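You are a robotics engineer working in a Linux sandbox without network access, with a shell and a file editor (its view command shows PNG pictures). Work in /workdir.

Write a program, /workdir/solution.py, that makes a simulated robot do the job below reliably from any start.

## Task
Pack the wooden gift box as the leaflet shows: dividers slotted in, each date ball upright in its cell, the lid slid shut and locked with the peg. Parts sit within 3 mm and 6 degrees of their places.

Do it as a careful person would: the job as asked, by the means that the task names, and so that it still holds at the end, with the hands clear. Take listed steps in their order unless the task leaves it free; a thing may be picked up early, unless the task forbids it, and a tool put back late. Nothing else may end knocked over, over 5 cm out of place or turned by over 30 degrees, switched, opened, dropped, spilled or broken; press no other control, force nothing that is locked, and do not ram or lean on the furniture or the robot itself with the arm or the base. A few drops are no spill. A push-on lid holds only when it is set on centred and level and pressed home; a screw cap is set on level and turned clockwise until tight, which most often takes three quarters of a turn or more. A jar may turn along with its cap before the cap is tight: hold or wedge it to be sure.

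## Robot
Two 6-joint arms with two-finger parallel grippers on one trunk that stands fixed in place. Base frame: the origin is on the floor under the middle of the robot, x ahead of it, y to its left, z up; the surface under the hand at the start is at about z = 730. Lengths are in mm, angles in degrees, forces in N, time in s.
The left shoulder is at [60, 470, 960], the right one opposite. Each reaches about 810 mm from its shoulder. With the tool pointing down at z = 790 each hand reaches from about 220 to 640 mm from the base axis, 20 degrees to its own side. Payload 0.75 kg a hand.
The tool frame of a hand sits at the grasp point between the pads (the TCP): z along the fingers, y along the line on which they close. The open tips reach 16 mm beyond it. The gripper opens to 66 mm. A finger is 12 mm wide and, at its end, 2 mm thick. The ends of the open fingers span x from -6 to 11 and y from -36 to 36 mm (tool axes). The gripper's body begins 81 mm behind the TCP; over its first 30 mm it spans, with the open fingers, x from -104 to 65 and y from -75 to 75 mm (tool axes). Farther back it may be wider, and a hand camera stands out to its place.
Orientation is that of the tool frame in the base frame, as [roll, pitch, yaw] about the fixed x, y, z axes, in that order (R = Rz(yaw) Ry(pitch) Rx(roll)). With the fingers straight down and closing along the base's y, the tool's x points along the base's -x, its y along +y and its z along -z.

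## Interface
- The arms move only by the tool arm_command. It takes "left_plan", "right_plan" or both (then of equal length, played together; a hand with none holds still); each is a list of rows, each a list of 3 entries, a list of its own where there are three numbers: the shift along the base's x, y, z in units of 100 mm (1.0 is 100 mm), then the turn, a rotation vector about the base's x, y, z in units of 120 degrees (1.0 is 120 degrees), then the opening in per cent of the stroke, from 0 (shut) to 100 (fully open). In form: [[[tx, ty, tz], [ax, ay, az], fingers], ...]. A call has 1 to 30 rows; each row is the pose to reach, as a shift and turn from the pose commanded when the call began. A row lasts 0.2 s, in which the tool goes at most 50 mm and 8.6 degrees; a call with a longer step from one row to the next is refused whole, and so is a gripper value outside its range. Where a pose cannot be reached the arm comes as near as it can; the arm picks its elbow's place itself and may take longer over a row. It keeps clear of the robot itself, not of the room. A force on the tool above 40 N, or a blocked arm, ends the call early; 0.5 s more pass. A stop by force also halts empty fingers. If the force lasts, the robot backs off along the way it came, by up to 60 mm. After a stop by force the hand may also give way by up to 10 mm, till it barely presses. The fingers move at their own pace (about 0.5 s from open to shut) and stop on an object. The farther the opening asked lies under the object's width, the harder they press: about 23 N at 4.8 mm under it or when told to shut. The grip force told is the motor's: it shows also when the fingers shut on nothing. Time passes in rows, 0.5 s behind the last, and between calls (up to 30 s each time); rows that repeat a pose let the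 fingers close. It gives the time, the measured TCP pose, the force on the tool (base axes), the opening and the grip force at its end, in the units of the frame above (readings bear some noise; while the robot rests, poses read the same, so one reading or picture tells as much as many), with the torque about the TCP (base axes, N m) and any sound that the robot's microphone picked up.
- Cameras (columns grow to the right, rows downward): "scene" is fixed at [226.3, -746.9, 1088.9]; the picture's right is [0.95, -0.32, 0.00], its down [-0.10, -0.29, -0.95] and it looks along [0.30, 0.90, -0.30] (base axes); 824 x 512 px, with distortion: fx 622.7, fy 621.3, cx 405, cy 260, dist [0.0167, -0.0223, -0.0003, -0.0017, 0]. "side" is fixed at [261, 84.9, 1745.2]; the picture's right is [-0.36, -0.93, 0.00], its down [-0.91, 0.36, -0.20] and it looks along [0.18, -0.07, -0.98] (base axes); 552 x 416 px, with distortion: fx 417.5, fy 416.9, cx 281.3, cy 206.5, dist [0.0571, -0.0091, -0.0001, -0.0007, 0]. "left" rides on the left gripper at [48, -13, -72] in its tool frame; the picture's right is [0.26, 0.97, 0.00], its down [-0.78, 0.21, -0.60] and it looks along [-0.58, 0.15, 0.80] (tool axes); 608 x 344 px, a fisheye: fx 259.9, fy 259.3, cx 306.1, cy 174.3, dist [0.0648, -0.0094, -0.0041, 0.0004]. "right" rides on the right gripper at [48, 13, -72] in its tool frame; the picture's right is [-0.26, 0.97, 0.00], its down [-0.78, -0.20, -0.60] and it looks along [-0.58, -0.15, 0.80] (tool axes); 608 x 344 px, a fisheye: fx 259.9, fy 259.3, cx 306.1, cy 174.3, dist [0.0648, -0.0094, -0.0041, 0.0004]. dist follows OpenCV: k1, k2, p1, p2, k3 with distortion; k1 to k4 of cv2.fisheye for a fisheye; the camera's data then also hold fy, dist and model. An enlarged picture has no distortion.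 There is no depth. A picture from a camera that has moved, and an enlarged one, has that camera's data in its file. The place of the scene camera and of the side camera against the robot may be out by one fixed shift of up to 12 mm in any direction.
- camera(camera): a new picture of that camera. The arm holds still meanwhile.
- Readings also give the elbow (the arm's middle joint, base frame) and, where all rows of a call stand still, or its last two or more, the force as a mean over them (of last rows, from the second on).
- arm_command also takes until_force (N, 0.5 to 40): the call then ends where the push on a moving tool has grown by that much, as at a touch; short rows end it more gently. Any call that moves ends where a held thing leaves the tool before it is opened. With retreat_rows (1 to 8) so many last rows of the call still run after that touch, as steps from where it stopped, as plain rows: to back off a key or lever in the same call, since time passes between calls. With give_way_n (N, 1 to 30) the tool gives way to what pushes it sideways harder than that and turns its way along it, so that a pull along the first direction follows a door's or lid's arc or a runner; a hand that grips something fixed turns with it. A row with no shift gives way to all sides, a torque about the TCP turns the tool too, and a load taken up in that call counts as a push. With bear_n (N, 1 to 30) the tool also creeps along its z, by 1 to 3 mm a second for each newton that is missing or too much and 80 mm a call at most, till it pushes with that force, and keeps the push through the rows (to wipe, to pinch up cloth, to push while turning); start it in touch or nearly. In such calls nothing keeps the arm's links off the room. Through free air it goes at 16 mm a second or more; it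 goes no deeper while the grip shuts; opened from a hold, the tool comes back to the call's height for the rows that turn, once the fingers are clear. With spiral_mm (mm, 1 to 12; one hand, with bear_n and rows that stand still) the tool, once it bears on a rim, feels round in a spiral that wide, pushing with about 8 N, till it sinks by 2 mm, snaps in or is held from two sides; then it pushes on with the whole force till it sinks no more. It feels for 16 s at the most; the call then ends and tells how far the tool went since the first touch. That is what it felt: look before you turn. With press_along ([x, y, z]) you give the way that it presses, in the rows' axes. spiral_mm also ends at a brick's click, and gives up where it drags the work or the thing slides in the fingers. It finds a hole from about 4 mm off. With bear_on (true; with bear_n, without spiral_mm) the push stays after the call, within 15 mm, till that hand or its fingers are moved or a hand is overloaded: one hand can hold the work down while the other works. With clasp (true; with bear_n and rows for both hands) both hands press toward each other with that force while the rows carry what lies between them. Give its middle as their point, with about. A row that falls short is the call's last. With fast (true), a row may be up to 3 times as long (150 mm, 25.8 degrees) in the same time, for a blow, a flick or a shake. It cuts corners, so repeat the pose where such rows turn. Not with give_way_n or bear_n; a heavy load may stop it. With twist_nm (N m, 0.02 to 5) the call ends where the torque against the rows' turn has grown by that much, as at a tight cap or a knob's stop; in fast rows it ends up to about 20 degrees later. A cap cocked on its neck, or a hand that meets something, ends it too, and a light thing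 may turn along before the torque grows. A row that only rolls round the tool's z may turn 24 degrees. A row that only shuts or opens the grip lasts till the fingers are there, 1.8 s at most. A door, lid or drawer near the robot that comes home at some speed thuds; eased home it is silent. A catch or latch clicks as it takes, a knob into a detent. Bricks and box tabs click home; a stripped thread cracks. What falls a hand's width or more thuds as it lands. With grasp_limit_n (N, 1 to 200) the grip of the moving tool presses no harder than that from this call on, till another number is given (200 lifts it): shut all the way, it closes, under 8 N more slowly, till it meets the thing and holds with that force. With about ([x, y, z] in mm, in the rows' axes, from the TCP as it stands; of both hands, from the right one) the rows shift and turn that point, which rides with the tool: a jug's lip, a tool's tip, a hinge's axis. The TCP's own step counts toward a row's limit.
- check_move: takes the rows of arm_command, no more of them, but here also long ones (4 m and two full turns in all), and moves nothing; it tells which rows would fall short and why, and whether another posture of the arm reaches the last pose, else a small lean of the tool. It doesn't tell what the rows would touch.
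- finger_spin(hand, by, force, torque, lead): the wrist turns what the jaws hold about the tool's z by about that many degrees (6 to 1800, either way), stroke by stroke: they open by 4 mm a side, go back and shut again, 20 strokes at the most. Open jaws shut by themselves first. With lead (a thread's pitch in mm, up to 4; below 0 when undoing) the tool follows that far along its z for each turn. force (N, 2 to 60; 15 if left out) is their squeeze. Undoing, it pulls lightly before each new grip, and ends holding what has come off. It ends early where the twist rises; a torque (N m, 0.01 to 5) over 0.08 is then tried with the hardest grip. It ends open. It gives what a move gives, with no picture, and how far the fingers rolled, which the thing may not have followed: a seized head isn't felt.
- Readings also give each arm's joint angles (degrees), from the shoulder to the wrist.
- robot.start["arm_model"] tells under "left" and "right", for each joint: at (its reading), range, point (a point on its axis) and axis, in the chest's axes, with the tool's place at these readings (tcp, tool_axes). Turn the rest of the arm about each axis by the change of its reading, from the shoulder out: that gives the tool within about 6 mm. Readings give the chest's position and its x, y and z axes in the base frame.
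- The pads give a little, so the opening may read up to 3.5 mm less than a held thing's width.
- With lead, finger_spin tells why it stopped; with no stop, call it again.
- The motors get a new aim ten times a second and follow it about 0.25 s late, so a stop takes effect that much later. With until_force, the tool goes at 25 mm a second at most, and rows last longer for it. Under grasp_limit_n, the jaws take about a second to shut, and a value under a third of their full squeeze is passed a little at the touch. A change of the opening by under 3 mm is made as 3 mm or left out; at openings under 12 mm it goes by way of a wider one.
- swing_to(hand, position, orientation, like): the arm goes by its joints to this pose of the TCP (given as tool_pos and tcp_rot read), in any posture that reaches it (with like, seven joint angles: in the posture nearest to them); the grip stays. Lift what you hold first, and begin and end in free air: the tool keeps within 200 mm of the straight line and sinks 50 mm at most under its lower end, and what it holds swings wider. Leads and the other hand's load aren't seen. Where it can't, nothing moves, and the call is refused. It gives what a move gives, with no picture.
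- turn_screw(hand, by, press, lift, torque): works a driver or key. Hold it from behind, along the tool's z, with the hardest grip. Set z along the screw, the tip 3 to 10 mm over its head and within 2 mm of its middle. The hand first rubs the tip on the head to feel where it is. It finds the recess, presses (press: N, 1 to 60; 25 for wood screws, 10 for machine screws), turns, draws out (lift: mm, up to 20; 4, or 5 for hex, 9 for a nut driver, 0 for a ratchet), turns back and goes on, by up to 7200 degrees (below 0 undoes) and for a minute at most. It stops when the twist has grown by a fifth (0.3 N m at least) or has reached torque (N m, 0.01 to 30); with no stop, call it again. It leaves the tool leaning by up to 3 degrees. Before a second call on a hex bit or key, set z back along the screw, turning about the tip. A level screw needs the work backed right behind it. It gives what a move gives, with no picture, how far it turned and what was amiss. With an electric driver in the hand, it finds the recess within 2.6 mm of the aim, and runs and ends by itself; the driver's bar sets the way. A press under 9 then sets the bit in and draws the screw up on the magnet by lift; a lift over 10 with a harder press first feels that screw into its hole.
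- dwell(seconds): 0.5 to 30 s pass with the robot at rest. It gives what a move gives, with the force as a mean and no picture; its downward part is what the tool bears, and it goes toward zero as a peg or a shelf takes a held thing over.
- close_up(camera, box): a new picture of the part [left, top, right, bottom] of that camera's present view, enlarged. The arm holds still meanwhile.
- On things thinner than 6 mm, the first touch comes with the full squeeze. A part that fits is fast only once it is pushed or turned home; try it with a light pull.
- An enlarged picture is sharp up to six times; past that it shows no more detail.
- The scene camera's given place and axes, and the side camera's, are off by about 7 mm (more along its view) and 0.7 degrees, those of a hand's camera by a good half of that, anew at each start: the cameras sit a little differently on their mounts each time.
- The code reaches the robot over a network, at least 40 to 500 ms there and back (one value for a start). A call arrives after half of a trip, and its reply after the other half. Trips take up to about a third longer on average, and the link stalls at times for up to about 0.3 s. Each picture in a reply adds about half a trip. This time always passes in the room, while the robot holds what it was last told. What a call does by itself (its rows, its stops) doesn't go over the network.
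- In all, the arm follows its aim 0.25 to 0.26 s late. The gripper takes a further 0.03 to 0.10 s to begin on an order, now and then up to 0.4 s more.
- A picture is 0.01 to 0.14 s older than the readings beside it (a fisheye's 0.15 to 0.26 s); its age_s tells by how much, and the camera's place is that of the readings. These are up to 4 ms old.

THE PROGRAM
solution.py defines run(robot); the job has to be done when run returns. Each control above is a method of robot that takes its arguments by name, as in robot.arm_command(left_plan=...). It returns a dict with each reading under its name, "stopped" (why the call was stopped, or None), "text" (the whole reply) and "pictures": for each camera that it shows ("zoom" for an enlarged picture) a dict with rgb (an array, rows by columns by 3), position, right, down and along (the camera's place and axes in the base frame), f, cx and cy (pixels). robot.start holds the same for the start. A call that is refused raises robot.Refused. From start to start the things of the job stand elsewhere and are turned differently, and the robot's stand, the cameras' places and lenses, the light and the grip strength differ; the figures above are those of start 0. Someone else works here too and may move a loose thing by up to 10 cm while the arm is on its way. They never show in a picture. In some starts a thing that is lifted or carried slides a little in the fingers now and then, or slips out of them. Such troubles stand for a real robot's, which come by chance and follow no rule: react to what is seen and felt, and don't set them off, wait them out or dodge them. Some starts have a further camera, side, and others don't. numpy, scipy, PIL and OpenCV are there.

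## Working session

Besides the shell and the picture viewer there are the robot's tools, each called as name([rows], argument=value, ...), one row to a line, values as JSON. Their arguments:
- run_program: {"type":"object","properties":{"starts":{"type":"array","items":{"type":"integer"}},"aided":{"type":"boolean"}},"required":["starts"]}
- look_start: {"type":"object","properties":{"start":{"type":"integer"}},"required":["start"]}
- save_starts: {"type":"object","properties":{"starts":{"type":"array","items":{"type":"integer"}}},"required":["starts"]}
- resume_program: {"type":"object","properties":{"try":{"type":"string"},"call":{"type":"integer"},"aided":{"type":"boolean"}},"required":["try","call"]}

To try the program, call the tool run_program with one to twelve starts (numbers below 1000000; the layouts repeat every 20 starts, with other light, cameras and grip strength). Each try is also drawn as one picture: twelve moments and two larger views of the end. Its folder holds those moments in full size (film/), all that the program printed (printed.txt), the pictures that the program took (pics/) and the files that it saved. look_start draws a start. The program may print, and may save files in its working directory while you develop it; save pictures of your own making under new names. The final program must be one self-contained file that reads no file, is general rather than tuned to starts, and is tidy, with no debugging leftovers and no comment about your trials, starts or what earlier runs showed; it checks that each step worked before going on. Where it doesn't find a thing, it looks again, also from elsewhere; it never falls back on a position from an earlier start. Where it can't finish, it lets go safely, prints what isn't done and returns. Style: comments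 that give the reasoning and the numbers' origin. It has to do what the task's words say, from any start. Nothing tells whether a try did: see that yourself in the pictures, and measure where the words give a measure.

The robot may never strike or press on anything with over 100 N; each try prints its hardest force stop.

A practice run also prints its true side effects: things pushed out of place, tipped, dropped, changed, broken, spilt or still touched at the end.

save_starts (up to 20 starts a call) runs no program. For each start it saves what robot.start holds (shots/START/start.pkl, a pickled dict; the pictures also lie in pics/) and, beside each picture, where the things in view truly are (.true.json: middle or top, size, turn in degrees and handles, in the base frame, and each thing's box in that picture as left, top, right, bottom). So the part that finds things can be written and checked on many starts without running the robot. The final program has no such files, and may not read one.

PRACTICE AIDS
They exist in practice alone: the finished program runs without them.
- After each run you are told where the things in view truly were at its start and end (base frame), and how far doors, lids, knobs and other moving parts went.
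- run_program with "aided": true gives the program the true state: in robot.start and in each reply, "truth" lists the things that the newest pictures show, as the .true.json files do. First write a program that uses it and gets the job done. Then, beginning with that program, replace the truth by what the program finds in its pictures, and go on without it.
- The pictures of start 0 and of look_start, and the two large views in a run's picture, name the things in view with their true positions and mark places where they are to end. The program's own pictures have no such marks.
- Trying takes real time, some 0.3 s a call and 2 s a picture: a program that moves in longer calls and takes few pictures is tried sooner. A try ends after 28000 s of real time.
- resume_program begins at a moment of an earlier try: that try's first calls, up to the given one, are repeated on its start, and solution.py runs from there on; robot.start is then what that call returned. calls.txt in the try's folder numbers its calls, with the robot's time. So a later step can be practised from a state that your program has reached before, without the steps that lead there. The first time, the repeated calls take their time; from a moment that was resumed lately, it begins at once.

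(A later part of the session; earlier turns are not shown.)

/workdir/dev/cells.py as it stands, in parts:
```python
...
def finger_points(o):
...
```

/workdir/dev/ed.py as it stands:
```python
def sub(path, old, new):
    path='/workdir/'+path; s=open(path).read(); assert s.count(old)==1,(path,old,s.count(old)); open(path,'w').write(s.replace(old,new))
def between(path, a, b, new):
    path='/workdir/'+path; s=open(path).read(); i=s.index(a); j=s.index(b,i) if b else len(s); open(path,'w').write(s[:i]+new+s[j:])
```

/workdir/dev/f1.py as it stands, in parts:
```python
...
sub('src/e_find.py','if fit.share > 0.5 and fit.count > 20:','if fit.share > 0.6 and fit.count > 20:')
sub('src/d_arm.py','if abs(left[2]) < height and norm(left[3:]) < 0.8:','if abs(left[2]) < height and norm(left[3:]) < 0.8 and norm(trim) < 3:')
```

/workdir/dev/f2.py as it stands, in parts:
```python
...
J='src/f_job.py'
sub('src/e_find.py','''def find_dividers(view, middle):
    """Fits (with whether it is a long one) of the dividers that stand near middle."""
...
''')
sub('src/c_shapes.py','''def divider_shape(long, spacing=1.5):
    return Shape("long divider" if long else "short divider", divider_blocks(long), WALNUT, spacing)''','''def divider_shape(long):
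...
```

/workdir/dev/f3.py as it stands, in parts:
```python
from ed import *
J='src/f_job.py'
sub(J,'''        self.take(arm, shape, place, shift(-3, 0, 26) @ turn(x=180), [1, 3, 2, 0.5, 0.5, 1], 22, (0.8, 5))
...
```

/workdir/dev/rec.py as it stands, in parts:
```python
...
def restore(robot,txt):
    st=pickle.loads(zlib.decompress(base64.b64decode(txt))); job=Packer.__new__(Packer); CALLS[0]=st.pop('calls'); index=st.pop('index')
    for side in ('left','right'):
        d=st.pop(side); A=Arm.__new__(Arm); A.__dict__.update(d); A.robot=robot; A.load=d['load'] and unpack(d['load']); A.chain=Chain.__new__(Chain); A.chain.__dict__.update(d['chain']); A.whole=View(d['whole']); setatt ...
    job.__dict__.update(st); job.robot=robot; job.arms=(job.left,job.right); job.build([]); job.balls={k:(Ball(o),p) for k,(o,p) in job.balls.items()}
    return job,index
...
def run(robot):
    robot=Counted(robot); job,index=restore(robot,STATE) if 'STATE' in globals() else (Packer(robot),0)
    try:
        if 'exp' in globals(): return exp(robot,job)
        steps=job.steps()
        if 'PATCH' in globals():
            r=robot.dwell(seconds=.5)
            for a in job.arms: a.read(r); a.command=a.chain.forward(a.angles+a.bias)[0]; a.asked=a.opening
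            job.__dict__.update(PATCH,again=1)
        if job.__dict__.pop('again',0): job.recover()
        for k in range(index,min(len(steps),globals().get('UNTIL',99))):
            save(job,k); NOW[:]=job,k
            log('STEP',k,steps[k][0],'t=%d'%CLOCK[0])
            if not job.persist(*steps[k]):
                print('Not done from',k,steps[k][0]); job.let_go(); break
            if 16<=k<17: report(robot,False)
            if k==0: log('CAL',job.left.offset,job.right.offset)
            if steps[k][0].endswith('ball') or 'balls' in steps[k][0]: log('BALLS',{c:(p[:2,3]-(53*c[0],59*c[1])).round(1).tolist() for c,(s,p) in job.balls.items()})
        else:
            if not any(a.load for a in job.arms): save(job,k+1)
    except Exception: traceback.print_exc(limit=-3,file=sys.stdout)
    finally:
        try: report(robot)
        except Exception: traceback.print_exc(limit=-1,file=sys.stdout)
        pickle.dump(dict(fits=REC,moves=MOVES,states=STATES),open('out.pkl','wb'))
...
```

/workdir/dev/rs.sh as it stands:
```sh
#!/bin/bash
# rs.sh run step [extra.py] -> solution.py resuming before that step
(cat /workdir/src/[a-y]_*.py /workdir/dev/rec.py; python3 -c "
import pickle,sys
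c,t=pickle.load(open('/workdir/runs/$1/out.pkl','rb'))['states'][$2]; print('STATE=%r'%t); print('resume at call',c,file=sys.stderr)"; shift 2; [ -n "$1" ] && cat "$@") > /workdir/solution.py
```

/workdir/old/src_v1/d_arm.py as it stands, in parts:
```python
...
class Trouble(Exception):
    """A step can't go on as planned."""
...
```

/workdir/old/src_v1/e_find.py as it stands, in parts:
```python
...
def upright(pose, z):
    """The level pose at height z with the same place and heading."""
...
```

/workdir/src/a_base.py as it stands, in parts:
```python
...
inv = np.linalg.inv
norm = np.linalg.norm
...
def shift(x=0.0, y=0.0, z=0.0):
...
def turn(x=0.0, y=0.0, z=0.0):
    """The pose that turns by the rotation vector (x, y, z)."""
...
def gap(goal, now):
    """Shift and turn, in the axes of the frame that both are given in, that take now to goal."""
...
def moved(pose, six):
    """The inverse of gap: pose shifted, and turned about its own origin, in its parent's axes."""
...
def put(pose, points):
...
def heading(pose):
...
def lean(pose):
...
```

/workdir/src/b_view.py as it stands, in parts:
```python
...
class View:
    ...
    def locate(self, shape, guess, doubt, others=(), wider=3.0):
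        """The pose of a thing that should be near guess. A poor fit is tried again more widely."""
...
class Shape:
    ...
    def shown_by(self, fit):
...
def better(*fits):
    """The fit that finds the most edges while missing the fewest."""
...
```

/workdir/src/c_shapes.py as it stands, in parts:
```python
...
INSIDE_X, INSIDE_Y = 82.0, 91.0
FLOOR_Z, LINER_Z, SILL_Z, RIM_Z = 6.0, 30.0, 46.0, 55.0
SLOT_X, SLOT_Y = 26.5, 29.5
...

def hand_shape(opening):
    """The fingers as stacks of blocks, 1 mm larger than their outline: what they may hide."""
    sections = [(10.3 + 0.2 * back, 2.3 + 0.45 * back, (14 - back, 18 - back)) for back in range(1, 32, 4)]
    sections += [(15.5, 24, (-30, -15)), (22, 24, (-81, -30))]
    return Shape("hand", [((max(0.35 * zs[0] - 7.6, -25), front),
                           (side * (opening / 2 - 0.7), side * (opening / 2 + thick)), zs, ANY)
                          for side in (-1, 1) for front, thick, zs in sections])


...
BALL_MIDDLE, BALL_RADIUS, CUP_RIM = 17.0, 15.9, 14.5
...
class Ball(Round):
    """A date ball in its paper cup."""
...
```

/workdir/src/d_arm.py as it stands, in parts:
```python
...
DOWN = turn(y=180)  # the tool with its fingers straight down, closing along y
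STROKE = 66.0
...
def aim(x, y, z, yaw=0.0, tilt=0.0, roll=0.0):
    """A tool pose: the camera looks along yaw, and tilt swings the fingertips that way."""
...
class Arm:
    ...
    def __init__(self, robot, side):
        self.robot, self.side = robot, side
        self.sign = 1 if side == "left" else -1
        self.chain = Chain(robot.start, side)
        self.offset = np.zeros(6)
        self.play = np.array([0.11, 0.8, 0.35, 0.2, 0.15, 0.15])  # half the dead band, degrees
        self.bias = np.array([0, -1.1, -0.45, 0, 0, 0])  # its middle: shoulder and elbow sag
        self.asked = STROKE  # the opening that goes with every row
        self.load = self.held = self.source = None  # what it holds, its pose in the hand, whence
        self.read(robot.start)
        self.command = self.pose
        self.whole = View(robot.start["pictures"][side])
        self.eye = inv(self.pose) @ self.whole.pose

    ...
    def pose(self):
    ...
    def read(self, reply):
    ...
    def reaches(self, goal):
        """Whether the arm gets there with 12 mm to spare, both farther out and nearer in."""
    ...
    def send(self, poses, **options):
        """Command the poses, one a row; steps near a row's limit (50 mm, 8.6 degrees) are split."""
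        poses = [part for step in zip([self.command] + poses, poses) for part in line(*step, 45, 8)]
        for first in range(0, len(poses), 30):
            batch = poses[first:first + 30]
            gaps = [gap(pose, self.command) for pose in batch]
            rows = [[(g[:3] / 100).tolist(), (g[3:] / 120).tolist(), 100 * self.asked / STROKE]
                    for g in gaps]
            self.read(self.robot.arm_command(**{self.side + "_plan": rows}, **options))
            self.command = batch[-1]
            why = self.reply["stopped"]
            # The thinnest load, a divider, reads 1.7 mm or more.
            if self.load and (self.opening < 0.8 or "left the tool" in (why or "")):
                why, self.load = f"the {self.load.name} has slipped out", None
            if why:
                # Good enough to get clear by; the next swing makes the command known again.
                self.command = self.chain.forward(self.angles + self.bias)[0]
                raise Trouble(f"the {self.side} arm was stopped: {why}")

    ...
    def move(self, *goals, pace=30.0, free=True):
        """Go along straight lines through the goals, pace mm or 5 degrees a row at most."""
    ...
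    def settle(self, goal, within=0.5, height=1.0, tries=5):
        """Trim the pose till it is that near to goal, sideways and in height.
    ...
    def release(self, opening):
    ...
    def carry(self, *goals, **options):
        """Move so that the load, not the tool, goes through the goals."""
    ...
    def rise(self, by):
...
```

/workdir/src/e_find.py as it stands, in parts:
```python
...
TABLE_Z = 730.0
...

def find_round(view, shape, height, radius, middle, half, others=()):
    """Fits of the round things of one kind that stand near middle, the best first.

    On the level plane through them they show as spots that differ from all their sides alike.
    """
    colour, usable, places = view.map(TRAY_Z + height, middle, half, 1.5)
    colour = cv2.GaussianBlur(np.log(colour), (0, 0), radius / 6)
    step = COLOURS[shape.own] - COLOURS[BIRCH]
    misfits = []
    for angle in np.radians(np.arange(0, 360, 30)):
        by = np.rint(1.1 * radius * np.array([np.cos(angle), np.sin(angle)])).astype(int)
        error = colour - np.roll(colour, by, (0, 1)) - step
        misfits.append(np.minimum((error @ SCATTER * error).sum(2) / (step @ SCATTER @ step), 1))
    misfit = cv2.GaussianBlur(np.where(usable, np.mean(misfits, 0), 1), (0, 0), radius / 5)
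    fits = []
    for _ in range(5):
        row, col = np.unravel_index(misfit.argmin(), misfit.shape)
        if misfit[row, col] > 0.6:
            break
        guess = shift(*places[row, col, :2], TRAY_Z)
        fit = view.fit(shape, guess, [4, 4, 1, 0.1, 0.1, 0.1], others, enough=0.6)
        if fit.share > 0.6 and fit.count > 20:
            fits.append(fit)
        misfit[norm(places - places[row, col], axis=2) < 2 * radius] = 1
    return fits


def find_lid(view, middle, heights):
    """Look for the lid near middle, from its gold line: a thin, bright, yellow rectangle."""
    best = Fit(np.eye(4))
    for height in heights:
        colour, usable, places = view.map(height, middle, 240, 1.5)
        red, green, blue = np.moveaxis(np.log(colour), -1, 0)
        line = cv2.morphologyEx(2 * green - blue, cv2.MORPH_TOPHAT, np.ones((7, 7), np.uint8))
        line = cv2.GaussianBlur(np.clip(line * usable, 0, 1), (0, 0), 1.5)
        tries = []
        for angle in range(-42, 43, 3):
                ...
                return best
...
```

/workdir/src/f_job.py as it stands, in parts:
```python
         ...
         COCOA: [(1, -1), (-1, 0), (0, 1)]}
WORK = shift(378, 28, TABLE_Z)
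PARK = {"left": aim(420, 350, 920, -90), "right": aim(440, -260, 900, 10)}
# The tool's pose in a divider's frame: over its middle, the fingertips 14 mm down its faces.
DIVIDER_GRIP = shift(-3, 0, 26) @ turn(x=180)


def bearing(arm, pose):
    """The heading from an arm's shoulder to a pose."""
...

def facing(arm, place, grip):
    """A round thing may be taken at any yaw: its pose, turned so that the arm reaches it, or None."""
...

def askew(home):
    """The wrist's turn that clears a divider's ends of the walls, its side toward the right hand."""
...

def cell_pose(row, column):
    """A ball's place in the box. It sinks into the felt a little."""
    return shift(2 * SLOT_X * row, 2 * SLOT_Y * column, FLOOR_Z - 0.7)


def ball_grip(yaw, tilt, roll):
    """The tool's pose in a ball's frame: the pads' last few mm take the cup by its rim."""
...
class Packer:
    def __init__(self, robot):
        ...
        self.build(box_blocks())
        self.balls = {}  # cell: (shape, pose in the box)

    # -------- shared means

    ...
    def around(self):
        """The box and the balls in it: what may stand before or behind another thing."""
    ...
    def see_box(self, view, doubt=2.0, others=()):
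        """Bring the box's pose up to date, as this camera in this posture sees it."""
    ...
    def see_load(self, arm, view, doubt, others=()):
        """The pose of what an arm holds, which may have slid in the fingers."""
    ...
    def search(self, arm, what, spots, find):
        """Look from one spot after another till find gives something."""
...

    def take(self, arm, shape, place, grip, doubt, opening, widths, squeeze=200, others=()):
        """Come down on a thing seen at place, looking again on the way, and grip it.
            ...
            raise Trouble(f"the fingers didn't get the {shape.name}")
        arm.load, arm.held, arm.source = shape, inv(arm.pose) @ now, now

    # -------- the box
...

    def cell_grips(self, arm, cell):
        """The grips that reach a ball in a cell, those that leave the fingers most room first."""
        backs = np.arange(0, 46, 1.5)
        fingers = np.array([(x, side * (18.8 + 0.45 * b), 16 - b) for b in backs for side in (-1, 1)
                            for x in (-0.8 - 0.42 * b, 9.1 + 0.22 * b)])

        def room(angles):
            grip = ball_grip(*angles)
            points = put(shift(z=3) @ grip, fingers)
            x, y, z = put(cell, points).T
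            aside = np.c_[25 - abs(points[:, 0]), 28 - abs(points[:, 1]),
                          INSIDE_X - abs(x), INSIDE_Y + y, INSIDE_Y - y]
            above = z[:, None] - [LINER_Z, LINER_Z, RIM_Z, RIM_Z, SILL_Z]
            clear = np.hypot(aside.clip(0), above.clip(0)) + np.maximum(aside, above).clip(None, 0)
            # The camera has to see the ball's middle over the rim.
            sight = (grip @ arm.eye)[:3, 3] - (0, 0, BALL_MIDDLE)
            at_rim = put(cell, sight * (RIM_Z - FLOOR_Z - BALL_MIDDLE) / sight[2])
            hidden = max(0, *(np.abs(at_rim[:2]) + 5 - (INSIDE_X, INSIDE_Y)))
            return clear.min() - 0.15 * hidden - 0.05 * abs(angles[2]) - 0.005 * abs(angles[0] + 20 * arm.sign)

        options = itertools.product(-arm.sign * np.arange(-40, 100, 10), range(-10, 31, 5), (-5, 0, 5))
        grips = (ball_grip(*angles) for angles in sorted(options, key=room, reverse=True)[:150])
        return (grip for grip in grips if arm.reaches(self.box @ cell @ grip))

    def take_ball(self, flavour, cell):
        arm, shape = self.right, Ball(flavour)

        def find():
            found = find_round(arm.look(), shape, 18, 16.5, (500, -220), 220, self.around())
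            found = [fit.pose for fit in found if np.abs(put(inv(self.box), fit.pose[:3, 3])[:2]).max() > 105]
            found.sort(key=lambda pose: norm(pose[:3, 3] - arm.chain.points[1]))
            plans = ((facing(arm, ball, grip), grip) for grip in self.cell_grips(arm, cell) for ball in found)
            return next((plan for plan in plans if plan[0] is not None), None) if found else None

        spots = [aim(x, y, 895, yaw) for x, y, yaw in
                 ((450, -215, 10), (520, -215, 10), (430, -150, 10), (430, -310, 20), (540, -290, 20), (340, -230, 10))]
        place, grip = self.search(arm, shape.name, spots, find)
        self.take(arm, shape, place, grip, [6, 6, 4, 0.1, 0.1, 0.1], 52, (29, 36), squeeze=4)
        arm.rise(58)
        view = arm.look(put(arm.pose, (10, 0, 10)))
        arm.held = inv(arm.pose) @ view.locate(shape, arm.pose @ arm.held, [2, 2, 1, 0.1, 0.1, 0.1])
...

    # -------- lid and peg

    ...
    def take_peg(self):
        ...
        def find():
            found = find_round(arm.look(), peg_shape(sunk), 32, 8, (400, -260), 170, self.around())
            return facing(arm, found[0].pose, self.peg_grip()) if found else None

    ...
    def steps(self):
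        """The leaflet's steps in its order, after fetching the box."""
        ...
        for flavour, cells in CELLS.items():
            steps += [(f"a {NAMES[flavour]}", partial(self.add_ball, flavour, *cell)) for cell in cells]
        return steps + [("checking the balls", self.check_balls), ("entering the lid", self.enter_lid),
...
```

```bash
cd /workdir && cat > /tmp/e.py <<'EOF'
import sys; sys.path.insert(0,'/workdir/dev')
from ed import *
F='src/f_job.py'
between(F,'def facing(arm, place, grip):','def askew(home):','')
sub(F,'''def cell_pose(row, column):
    """A ball's place in the box. It sinks into the felt a little."""
    return shift(2 * SLOT_X * row, 2 * SLOT_Y * column, FLOOR_Z - 0.7)
''','''def cell_pose(cell):
    """A ball's place in the box. It sinks into the felt a little."""
    return shift(*np.multiply(cell, CELL_SIZE), FLOOR_Z - 0.7)
''')
sub(F,'''WORK = shift(378, 28, TABLE_Z)
''','''CELL_SIZE = 2 * SLOT_X, 2 * SLOT_Y
WORK = shift(378, 28, TABLE_Z)
''')
sub(F,'''DIVIDER_GRIP = shift(-3, 0, 26) @ turn(x=180)
''','''DIVIDER_GRIP = shift(-3, 0, 26) @ turn(x=180)
# Within these tilts the gripper's body and its camera pass over the balls on the tray.
TILTS = range(-20, 36, 5)
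''')
sub(F,'''        self.balls = {}  # cell: (shape, pose in the box)
''','''        self.balls = {}  # cell: (shape, pose in the box)
        self.vacant = []  # places that balls were taken from
''')
sub(F,'''    def take(self, arm, shape, place, grip,''','''    def fits(self, arm, tool):
        """Whether the arm reaches a pose outside the box, with its open fingers 3 mm clear of that."""
        points = put(inv(self.box) @ tool, finger_points(52))
        return not (np.abs(points) < (94, 108, RIM_Z + 3)).all(1).any() and arm.reaches(tool)

    def facing(self, arm, place, grip):
        """A round thing may be taken at any yaw: its pose, turned to suit the arm, or None."""
        poses = (shift(*place[:3, 3]) @ turn(z=bearing(arm, place) + aside - heading(grip @ DOWN))
                 for aside in (0, 20, 40, -20))
        return next((pose for pose in poses if self.fits(arm, pose @ grip)), None)

    def take(self, arm, shape, place, grip,''')
sub(F,'return facing(arm, found[0].pose','return self.facing(arm, found[0].pose')
sub(F,'''        arm.load, arm.held, arm.source = shape, inv(arm.pose) @ now, now
''','''        arm.load, arm.held, arm.source, arm.slipped = shape, inv(arm.pose) @ now, now, False
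''')
between(F,'    def cell_grips(self, arm, cell):','    # -------- lid and peg','''    def cell_grips(self, arm, cell):
        """The grips that reach a ball in a cell, those that leave the fingers most room first."""
        home, fingers = cell_pose(cell), finger_points(34.4)

        def room(angles):
            grip = ball_grip(*angles)
            points = put(shift(z=3) @ grip, fingers)
            x, y, z = put(home, points).T
            aside = np.c_[25 - abs(points[:, 0]), 28 - abs(points[:, 1]),
                          INSIDE_X - abs(x), INSIDE_Y + y, INSIDE_Y - y]
            above = z[:, None] - [LINER_Z, LINER_Z, RIM_Z, RIM_Z, SILL_Z]
            clear = np.hypot(aside.clip(0), above.clip(0)) + np.maximum(aside, above).clip(None, 0)
            # The camera has to see the ball's middle over the rim.
            sight = (grip @ arm.eye)[:3, 3] - (0, 0, BALL_MIDDLE)
            at_rim = put(home, sight * (RIM_Z - FLOOR_Z - BALL_MIDDLE) / sight[2])
            hidden = max(0, *(np.abs(at_rim[:2]) + 5 - (INSIDE_X, INSIDE_Y)))
            return clear.min() - 0.15 * hidden - 0.05 * abs(angles[2]) - 0.005 * abs(angles[0] + 20 * arm.sign)

        options = itertools.product(-arm.sign * np.arange(-40, 100, 10), range(-10, 31, 5), (-5, 0, 5))
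        grips = (ball_grip(*angles) for angles in sorted(options, key=room, reverse=True)[:150])
        return (grip for grip in grips if arm.reaches(self.box @ home @ grip))

    def find_ball(self, shape):
        """The pose of the nearest such ball outside the box, which may stand or lie."""
        arm = self.right

        def find():
            found = find_round(arm.look(), shape, 18, 16.5, arm.pose[:2, 3], 240, self.around(), least=0.4)
            for fit in sorted(found, key=lambda fit: norm(fit.pose[:3, 3] - arm.chain.points[1])):
                spots = (shift(*fit.pose[:3, 3]) @ aim(0, 0, 85, bearing(arm, fit.pose), tilt) for tilt in (5, 20, 35))
                spot = next(filter(arm.reaches, spots), None)
                if spot is not None and np.abs((inv(self.box) @ fit.pose)[:2, 3]).max() > 105:
                    arm.move(spot)
                    closer = fit_ball(arm.look(put(fit.pose, (0, 0, BALL_MIDDLE))), shape, fit.pose, self.around())
                    if closer.share > 0.55:
                        return closer.pose
            return None

        # Over the tray, then over the table round it.
        spots = [aim(x, y, 895, yaw, tilt) for x, y, yaw, tilt in
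                 ((450, -215, 10, 0), (520, -215, 10, 0), (430, -150, 10, 0), (430, -310, 20, 0),
                  (540, -290, 20, 0), (340, -230, 10, 0), (560, -20, 45, 20), (500, -400, 10, 0))]
        return self.search(arm, shape.name, spots, find)

    def lift_ball(self, shape, place, grip):
        """4 N hold a ball; from 7 N on it would keep a dent."""
        arm = self.right
        self.take(arm, shape, place, grip, [4, 4, 3, 0.1, 0.1, 0.1], 52, (29, 36), squeeze=4)
        self.vacant.append(put(place, (0, 0, BALL_MIDDLE)) - (0, 0, BALL_MIDDLE))
        arm.rise(58)
        view = arm.look(put(arm.pose, (10, 0, 10)))
        arm.held = inv(arm.pose) @ view.locate(shape, arm.pose @ arm.held, [2, 2, 1, 0.1, 0.1, 0.1])

    def righting_grip(self, place):
        """The grip on a ball from which tilting the hand brings it nearest to upright."""
        rim = put(place, (0, 0, CUP_RIM))
        grips = [inv(place) @ aim(*rim, yaw, tilt) @ shift(-4, 0, -11) for yaw in range(-60, 150, 10) for tilt in TILTS]
        grips.sort(key=lambda grip: min(lean(aim(0, 0, 0, 0, tilt) @ inv(grip)) for tilt in TILTS))
        for grip in grips:
            if self.fits(self.right, place @ grip):
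                return grip
        raise Trouble("the ball is out of reach")

    def stand_ball(self):
        """Set the held ball on a vacant place, leaning least: from under 34 degrees it rights itself."""
        arm, options = self.right, []
        for (number, place), aside, tilt in itertools.product(enumerate(self.vacant), (0, 20, 40, -20), TILTS):
            ball = aim(0, 0, 0, bearing(arm, shift(*place)) + aside, tilt) @ arm.held
            x, y, _ = put(ball, (0, 0, BALL_MIDDLE))
            lowest = put(ball, arm.load.parts[0])[:, 2].min()
            options.append((round(lean(ball)), number, shift(*(place - (x, y, lowest - 2))) @ ball @ inv(arm.held)))
        for _, number, tool in sorted(options, key=lambda option: option[:2]):
            if self.fits(arm, tool):
                arm.move(shift(z=70) @ tool)
                arm.move(tool, pace=8)
                arm.settle(tool, 3, 1.5)
                arm.release(56)
                self.vacant.pop(number)
                arm.rise(70)
                return
        raise Trouble("there is no free place for the ball")

    def take_ball(self, shape, cell):
        """Take a ball the way that its cell needs; one that lies, or stands too tight, is moved first."""
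        for _ in range(4):
            place = self.find_ball(shape)
            for grip in self.cell_grips(self.right, cell) if lean(place) < 30 else ():
                turned = self.facing(self.right, place, grip)
                if turned is not None:
                    return self.lift_ball(shape, turned, grip)
            self.lift_ball(shape, place, self.righting_grip(place))
            self.stand_ball()
        raise Trouble(f"the {shape.name} doesn't stay upright")

    def grip_in_cell(self, arm, shape, cell, at):
        """Take hold of a ball whose pose in the box is at."""
        home, grip = cell_pose(cell), next(self.cell_grips(arm, cell), None)
        if grip is None:
            raise Trouble("a cell is out of reach")
        arm.asked = 41
        # Halfway to the ball, and 4 mm high, the open fingers clear both it and the cell's sides.
        over = moved(home, gap(at, home) * (0.5, 0.5, 0, 0, 0, 0)) @ shift(z=4)
        arm.move(self.box @ over @ shift(z=70) @ grip)
        arm.move(self.box @ over @ shift(z=24) @ grip, pace=12)
        self.see_box(arm.look(put(arm.pose, (10, 0, 16))), 3)
        arm.settle(self.box @ over @ shift(z=16) @ grip, 0.6, 2)
        arm.move(self.box @ over @ grip, pace=4, free=False)
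        arm.grip(0, grasp_limit_n=4)
        if arm.opening < 27:
            arm.grip(39)
            raise Trouble(f"the fingers didn't get the {shape.name}")
        arm.load, arm.held = shape, inv(arm.pose) @ self.box @ at

    def take_stray(self, shape):
        """A ball that has slipped may have fallen into any empty cell; if so, lift it out."""
        arm = self.right
        arm.asked = STROKE
        arm.move(self.box @ aim(0, 0, 160, 60, 15))
        view = arm.look(put(self.box, (0, 0, 20)), 300)
        self.see_box(view, 3)
        for fit in find_round(view, shape, 14, 16.5, self.box[:2, 3], 90, self.around(), least=0.4):
            at = inv(self.box) @ fit.pose
            cell = tuple(np.rint(at[:2, 3] / CELL_SIZE).astype(int).tolist())
            if np.abs(cell).max() < 2 and cell not in self.balls:
                self.grip_in_cell(arm, shape, cell, upright(at, FLOOR_Z))
                arm.rise(75)
                break

    def set_ball_down(self, arm, cell):
        """From just over the floor: centre the ball, let go, and check before the fingers leave."""
        shape, home = arm.load, cell_pose(cell)
        self.balls.pop(cell, None)

        def look(ball):
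            view = arm.look(put(arm.pose, (10, 0, 16)))
            self.see_box(view, 1.5, [(shape, ball)])
            return view

        try:
            for last in (False, False, True):
                for _ in range(3):
                    now = arm.pose @ arm.held
                    fit = look(now).fit(shape, now, [1.5, 1.5, 0.7, 0.1, 0.1, 0.1], self.around(), 0.5)
                    # A dark ball before a dark wall may not show; it is then where the hand has it.
                    now = fit.pose if shape.shown_by(fit) else now
                    error = gap(self.box @ home @ shift(z=2.5), now)[:3]
                    if norm(error[:2]) < 0.9 and abs(error[2]) < 1.5:
                        break
                    arm.settle(shift(*error) @ arm.pose, 0.3, 1.5, 1)
                arm.release(39)
                fit = look(now).fit(shape, self.box @ home, [1.5, 1.5, 0.1, 0.1, 0.1, 0.1], self.around(), 0.5)
                if last or not shape.shown_by(fit) or norm(gap(self.box @ home, fit.pose)[:2]) < 1.3:
                    break
                arm.grip(0, grasp_limit_n=4)
                if arm.opening < 27:
                    arm.grip(39)
                    break
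                arm.load, arm.held = shape, inv(arm.pose) @ fit.pose
        finally:
            # Even after trouble it stays in its cell; all balls are measured again before the lid.
            self.balls[cell], arm.load = (shape, home), None
        arm.rise(75)

    def add_ball(self, flavour, cell):
        arm, shape, home = self.right, Ball(flavour), cell_pose(cell)
        if cell in self.balls:
            return
        if arm.slipped and not arm.load:
            self.take_stray(shape)
        if arm.load:
            self.stand_ball()
        self.take_ball(shape, cell)
        arm.carry(self.box @ home @ shift(z=62))
        arm.carry(self.box @ home @ shift(z=40), pace=12)
        view = arm.look(put(arm.pose, (10, 0, 16)))
        self.see_box(view, 3, [(shape, arm.pose @ arm.held)])
        arm.held = inv(arm.pose) @ self.see_load(arm, view, [1.5, 1.5, 0.7, 0.1, 0.1, 0.1], self.around())
        arm.carry(self.box @ home @ shift(z=12), pace=8)
        arm.settle(self.box @ home @ shift(z=12) @ inv(arm.held), 0.6, 2)
        arm.carry(self.box @ home @ shift(z=2.5), pace=5, free=False)
        self.set_ball_down(arm, cell)

    def see_balls(self):
        """Measure all balls from above, a column at a time."""
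        arm = self.left
        arm.asked = STROKE
        self.right.move(PARK["right"])
        for column in (1, 0, -1):
            middle = self.box @ cell_pose((0, column))
            arm.move(middle @ aim(0, 25, 120, -90, 10))
            view = arm.look(put(middle, (0, 0, BALL_MIDDLE)))
            self.see_box(view, 2)
            for cell in itertools.product((-1, 0, 1), [column]):
                shape, _ = self.balls.pop(cell)
                fit = view.fit(shape, self.box @ cell_pose(cell), [2.5, 2.5, 0.1, 0.1, 0.1, 0.1], self.around(), 0.55)
                self.balls[cell] = shape, inv(self.box) @ fit.pose

    def check_balls(self):
        for last in (False, False, False, True):
            self.see_balls()
            # The measure is good to about 0.7 mm, and 3 mm are allowed.
            wrong = [cell for cell, (_, at) in self.balls.items()
                     if norm(gap(at, cell_pose(cell))[:2]) > (2.5 if last else 1.8)]
            if not wrong:
                return
            if last:
                raise Trouble("a ball doesn't stay in the middle of its cell")
            for cell in wrong:
                arm, other = self.arms if cell[1] >= 0 else self.arms[::-1]
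                other.move(PARK[other.side])
                shape, at = self.balls[cell]
                self.grip_in_cell(arm, shape, cell, at)
                self.set_ball_down(arm, cell)

''')
sub(F,'partial(self.add_ball, flavour, *cell)','partial(self.add_ball, flavour, cell)')
A='src/d_arm.py'
sub(A,'''                why, self.load = f"the {self.load.name} has slipped out", None
''','''                why, self.load, self.slipped = f"the {self.load.name} has slipped out", None, True
''')
sub(A,'''        self.read(robot.start)
''','''        self.slipped = False
        self.read(robot.start)
''')
sub('src/c_shapes.py','''def hand_shape(opening):''','''def finger_points(opening):
    """Points on the outer edges of both fingers, from the tips 45 mm back (tool frame)."""
    return np.array([(x, side * (opening / 2 + 1.6 + 0.45 * back), 16 - back)
                     for back in np.arange(0, 46, 1.5) for side in (-1, 1)
                     for x in (-0.8 - 0.42 * back, 9.1 + 0.22 * back)])


def hand_shape(opening):''')
E='src/e_find.py'
sub(E,'middle, half, others=()):','middle, half, others, least=0.6):')
sub(E,'if fit.share > 0.6 and fit.count > 20:','if fit.share > least and fit.count > 20:')
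sub(E,'def find_lid(','''def fit_ball(view, shape, guess, others):
    """A ball near guess that stands, or lies on the side of its cup, 71 degrees over.

    Only the outline tells which: it fits the right pose to about 0.8, and a wrong one to 0.6.
    """
    stands = view.fit(shape, guess, [8, 8, 5, 0.1, 0.1, 0.1], others)
    middle = shift(*put(stands.pose, (0, 0, BALL_MIDDLE)))
    poses = (middle @ turn(z=way) @ turn(y=71) @ shift(z=-BALL_MIDDLE) for way in range(0, 360, 15))
    lies = better(*(view.fit(shape, pose, [3, 3, 3, 0.1, 0.1, 0.1], others, enough=0) for pose in poses))
    return lies if lies.share > stands.share + 0.03 else stands


def find_lid(''')
sub('dev/rec.py',"    job.__dict__.update(st); job.robot","    job.vacant=[]; job.pegged=job.left.slipped=False; job.right.__dict__.setdefault('slipped',False)\n    job.__dict__.update(st); job.robot")
sub('dev/rec.py',"            if steps[k][0].endswith('ball') or 'balls' in steps[k][0]:","            if 'balls' in steps[k][0]:")
EOF
python3 /tmp/e.py; dev/rs.sh 034_start50 -356 <(echo "job_patch=1;UNTIL=13
_restore=restore
def restore(r,t):
    j,i=_restore(r,t); j.right.slipped=True; j.vacant=[np.array([440.,-290,740]),np.array([445.,-220,740])]; return j,i"); grep -m1 TRUTHS runs/034_start50/log.txt | cut -c1-900; grep "take<take_ball" runs/034_start50/log.txt | head -6
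```

```text
356 TRUTHS [('wooden gift box', [370.0, 33.0, 757.0], -89.0, 0), ('long divider', [397.0, 31.0, 748.0], -89.0, 0), ('short divider', [371.0, 1.0, 748.0], 1.0, 0), ('long divider', [344.0, 30.0, 748.0], -89.0, 0), ('short divider', [370.0, 60.0, 748.0], 1.0, 0), ('coconut date ball', [319.0, -29.0, 752.0], -93.0, 0), ('coconut date ball', [371.0, 31.0, 752.0], -125.0, 0), ('coconut date ball', [423.0, 91.0, 752.0], -88.0, 0), ('pistachio date ball', [548.0, 9.0, 747.0], -168.0, 71), ('pistachio date ball', [372.0, -29.0, 752.0], -31.0, 0), ('pistachio date ball', [317.0, 89.0, 752.0], -93.0, 0), ('cocoa date ball', [600.0, -138.0, 756.0], -92.0, 0), ('cocoa date ball', [598.0, -208.0, 756.0], -92.0, 0), ('cocoa date ball', [596.0, -278.0, 756.0], -92.0, 0), ('sliding window lid', [558.0, 309.0, 757.0], -89.0, 0), ('brass peg', [380.0, -287.0, 760.0], -92.0, 0)]
212 #196 take<take_ball coconut_ball 0.79 63 [-0.7  0.7  1.5 -0.   0.  -0. ] @ [ 447.1 -274.   741. ]
216 #197 take<take_ball coconut_ball 0.60 49 [-0.1  0.2 -0.6  0.   0.  -0. ] @ [ 447.  -273.7  740.4]
239 #213 take<take_ball coconut_ball 0.77 62 [-1.4  0.5  2.2  0.  -0.   0. ] @ [ 449.4 -203.6  741.4]
244 #214 take<take_ball coconut_ball 0.73 57 [-0.1 -0.1 -0.1  0.  -0.   0. ] @ [ 449.4 -203.8  741.2]
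269 #231 take<take_ball coconut_ball 0.80 74 [ 0.6  0.1  2.9  0.  -0.   0. ] @ [ 452.3 -133.9  743.5]
273 #232 take<take_ball coconut_ball 0.70 46 [ 0.2  0.6 -2.  -0.   0.  -0. ] @ [ 452.4 -133.3  741.4]resume at call 356
```

```bash
cd /workdir && dev/rs.sh 034_start50 -356 <(echo "UNTIL=13
_restore=restore
def restore(r,t):
    j,i=_restore(r,t); j.right.slipped=True; j.vacant=[np.array([447.,-274,740]),np.array([449.,-204,740]),np.array([452.,-133,740])]; return j,i")
```

```text
resume at call 356
```

resume_program(try="034_start50", call=356, aided=true)

```text
start 50: the program ran to its end; ended at 787 s after 109 calls; force stops 0; side effects: none; picture: runs/037_start50/film.png
truly, at the start (base frame, mm): wooden gift box middle [537.0, 31.0, 757.0], turned -93.0 degrees; long divider middle [408.0, 307.0, 752.0], turned -89.0 degrees; short divider middle [344.0, 306.0, 752.0], turned -89.0 degrees; long divider middle [440.0, 307.0, 752.0], turned -89.0 degrees; short divider middle [376.0, 306.0, 752.0], turned -89.0 degrees; coconut date ball middle [450.0, -134.0, 756.0], turned -92.0 degrees; coconut date ball middle [448.0, -204.0, 756.0], turned -92.0 degrees; coconut date ball middle [446.0, -274.0, 756.0], turned -92.0 degrees; pistachio date ball middle [525.0, -136.0, 756.0], turned -92.0 degrees; pistachio date ball middle [523.0, -206.0, 756.0], turned -92.0 degrees; pistachio date ball middle [521.0, -276.0, 756.0], turned -92.0 degrees; cocoa date ball middle [600.0, -138.0, 756.0], turned -92.0 degrees; cocoa date ball middle [598.0, -208.0, 756.0], turned -92.0 degrees; cocoa date ball middle [596.0, -278.0, 756.0], turned -92.0 degrees; sliding window lid middle [559.0, 309.0, 757.0], turned -89.0 degrees; brass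 peg middle [380.0, -287.0, 760.0], turned -92.0 degrees
truly, at the end (base frame, mm): wooden gift box middle [370.0, 33.0, 757.0], turned -89.0 degrees; long divider middle [397.0, 31.0, 748.0], turned -89.0 degrees; short divider middle [371.0, 1.0, 748.0], turned 1.0 degrees; long divider middle [344.0, 30.0, 748.0], turned -89.0 degrees; short divider middle [370.0, 60.0, 748.0], turned 1.0 degrees; coconut date ball middle [319.0, -29.0, 752.0], turned -93.0 degrees; coconut date ball middle [371.0, 31.0, 752.0], turned -125.0 degrees; coconut date ball middle [423.0, 91.0, 752.0], turned -88.0 degrees; pistachio date ball middle [431.0, 32.0, 752.0], turned 135.0 degrees; pistachio date ball middle [372.0, -29.0, 752.0], turned -31.0 degrees; pistachio date ball middle [317.0, 89.0, 752.0], turned -93.0 degrees; cocoa date ball middle [600.0, -138.0, 756.0], turned -92.0 degrees; cocoa date ball middle [598.0, -208.0, 756.0], turned -92.0 degrees; cocoa date ball middle [596.0, -278.0, 756.0], turned -92.0 degrees; sliding window lid middle [558.0, 309.0, 757.0], turned -89.0 degrees; brass peg middle [380.0, -287.0, 760.0], turned -92.0 degrees
Trouble with a pistachio ball: the pistachio ball doesn't stand between the fingers.
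```

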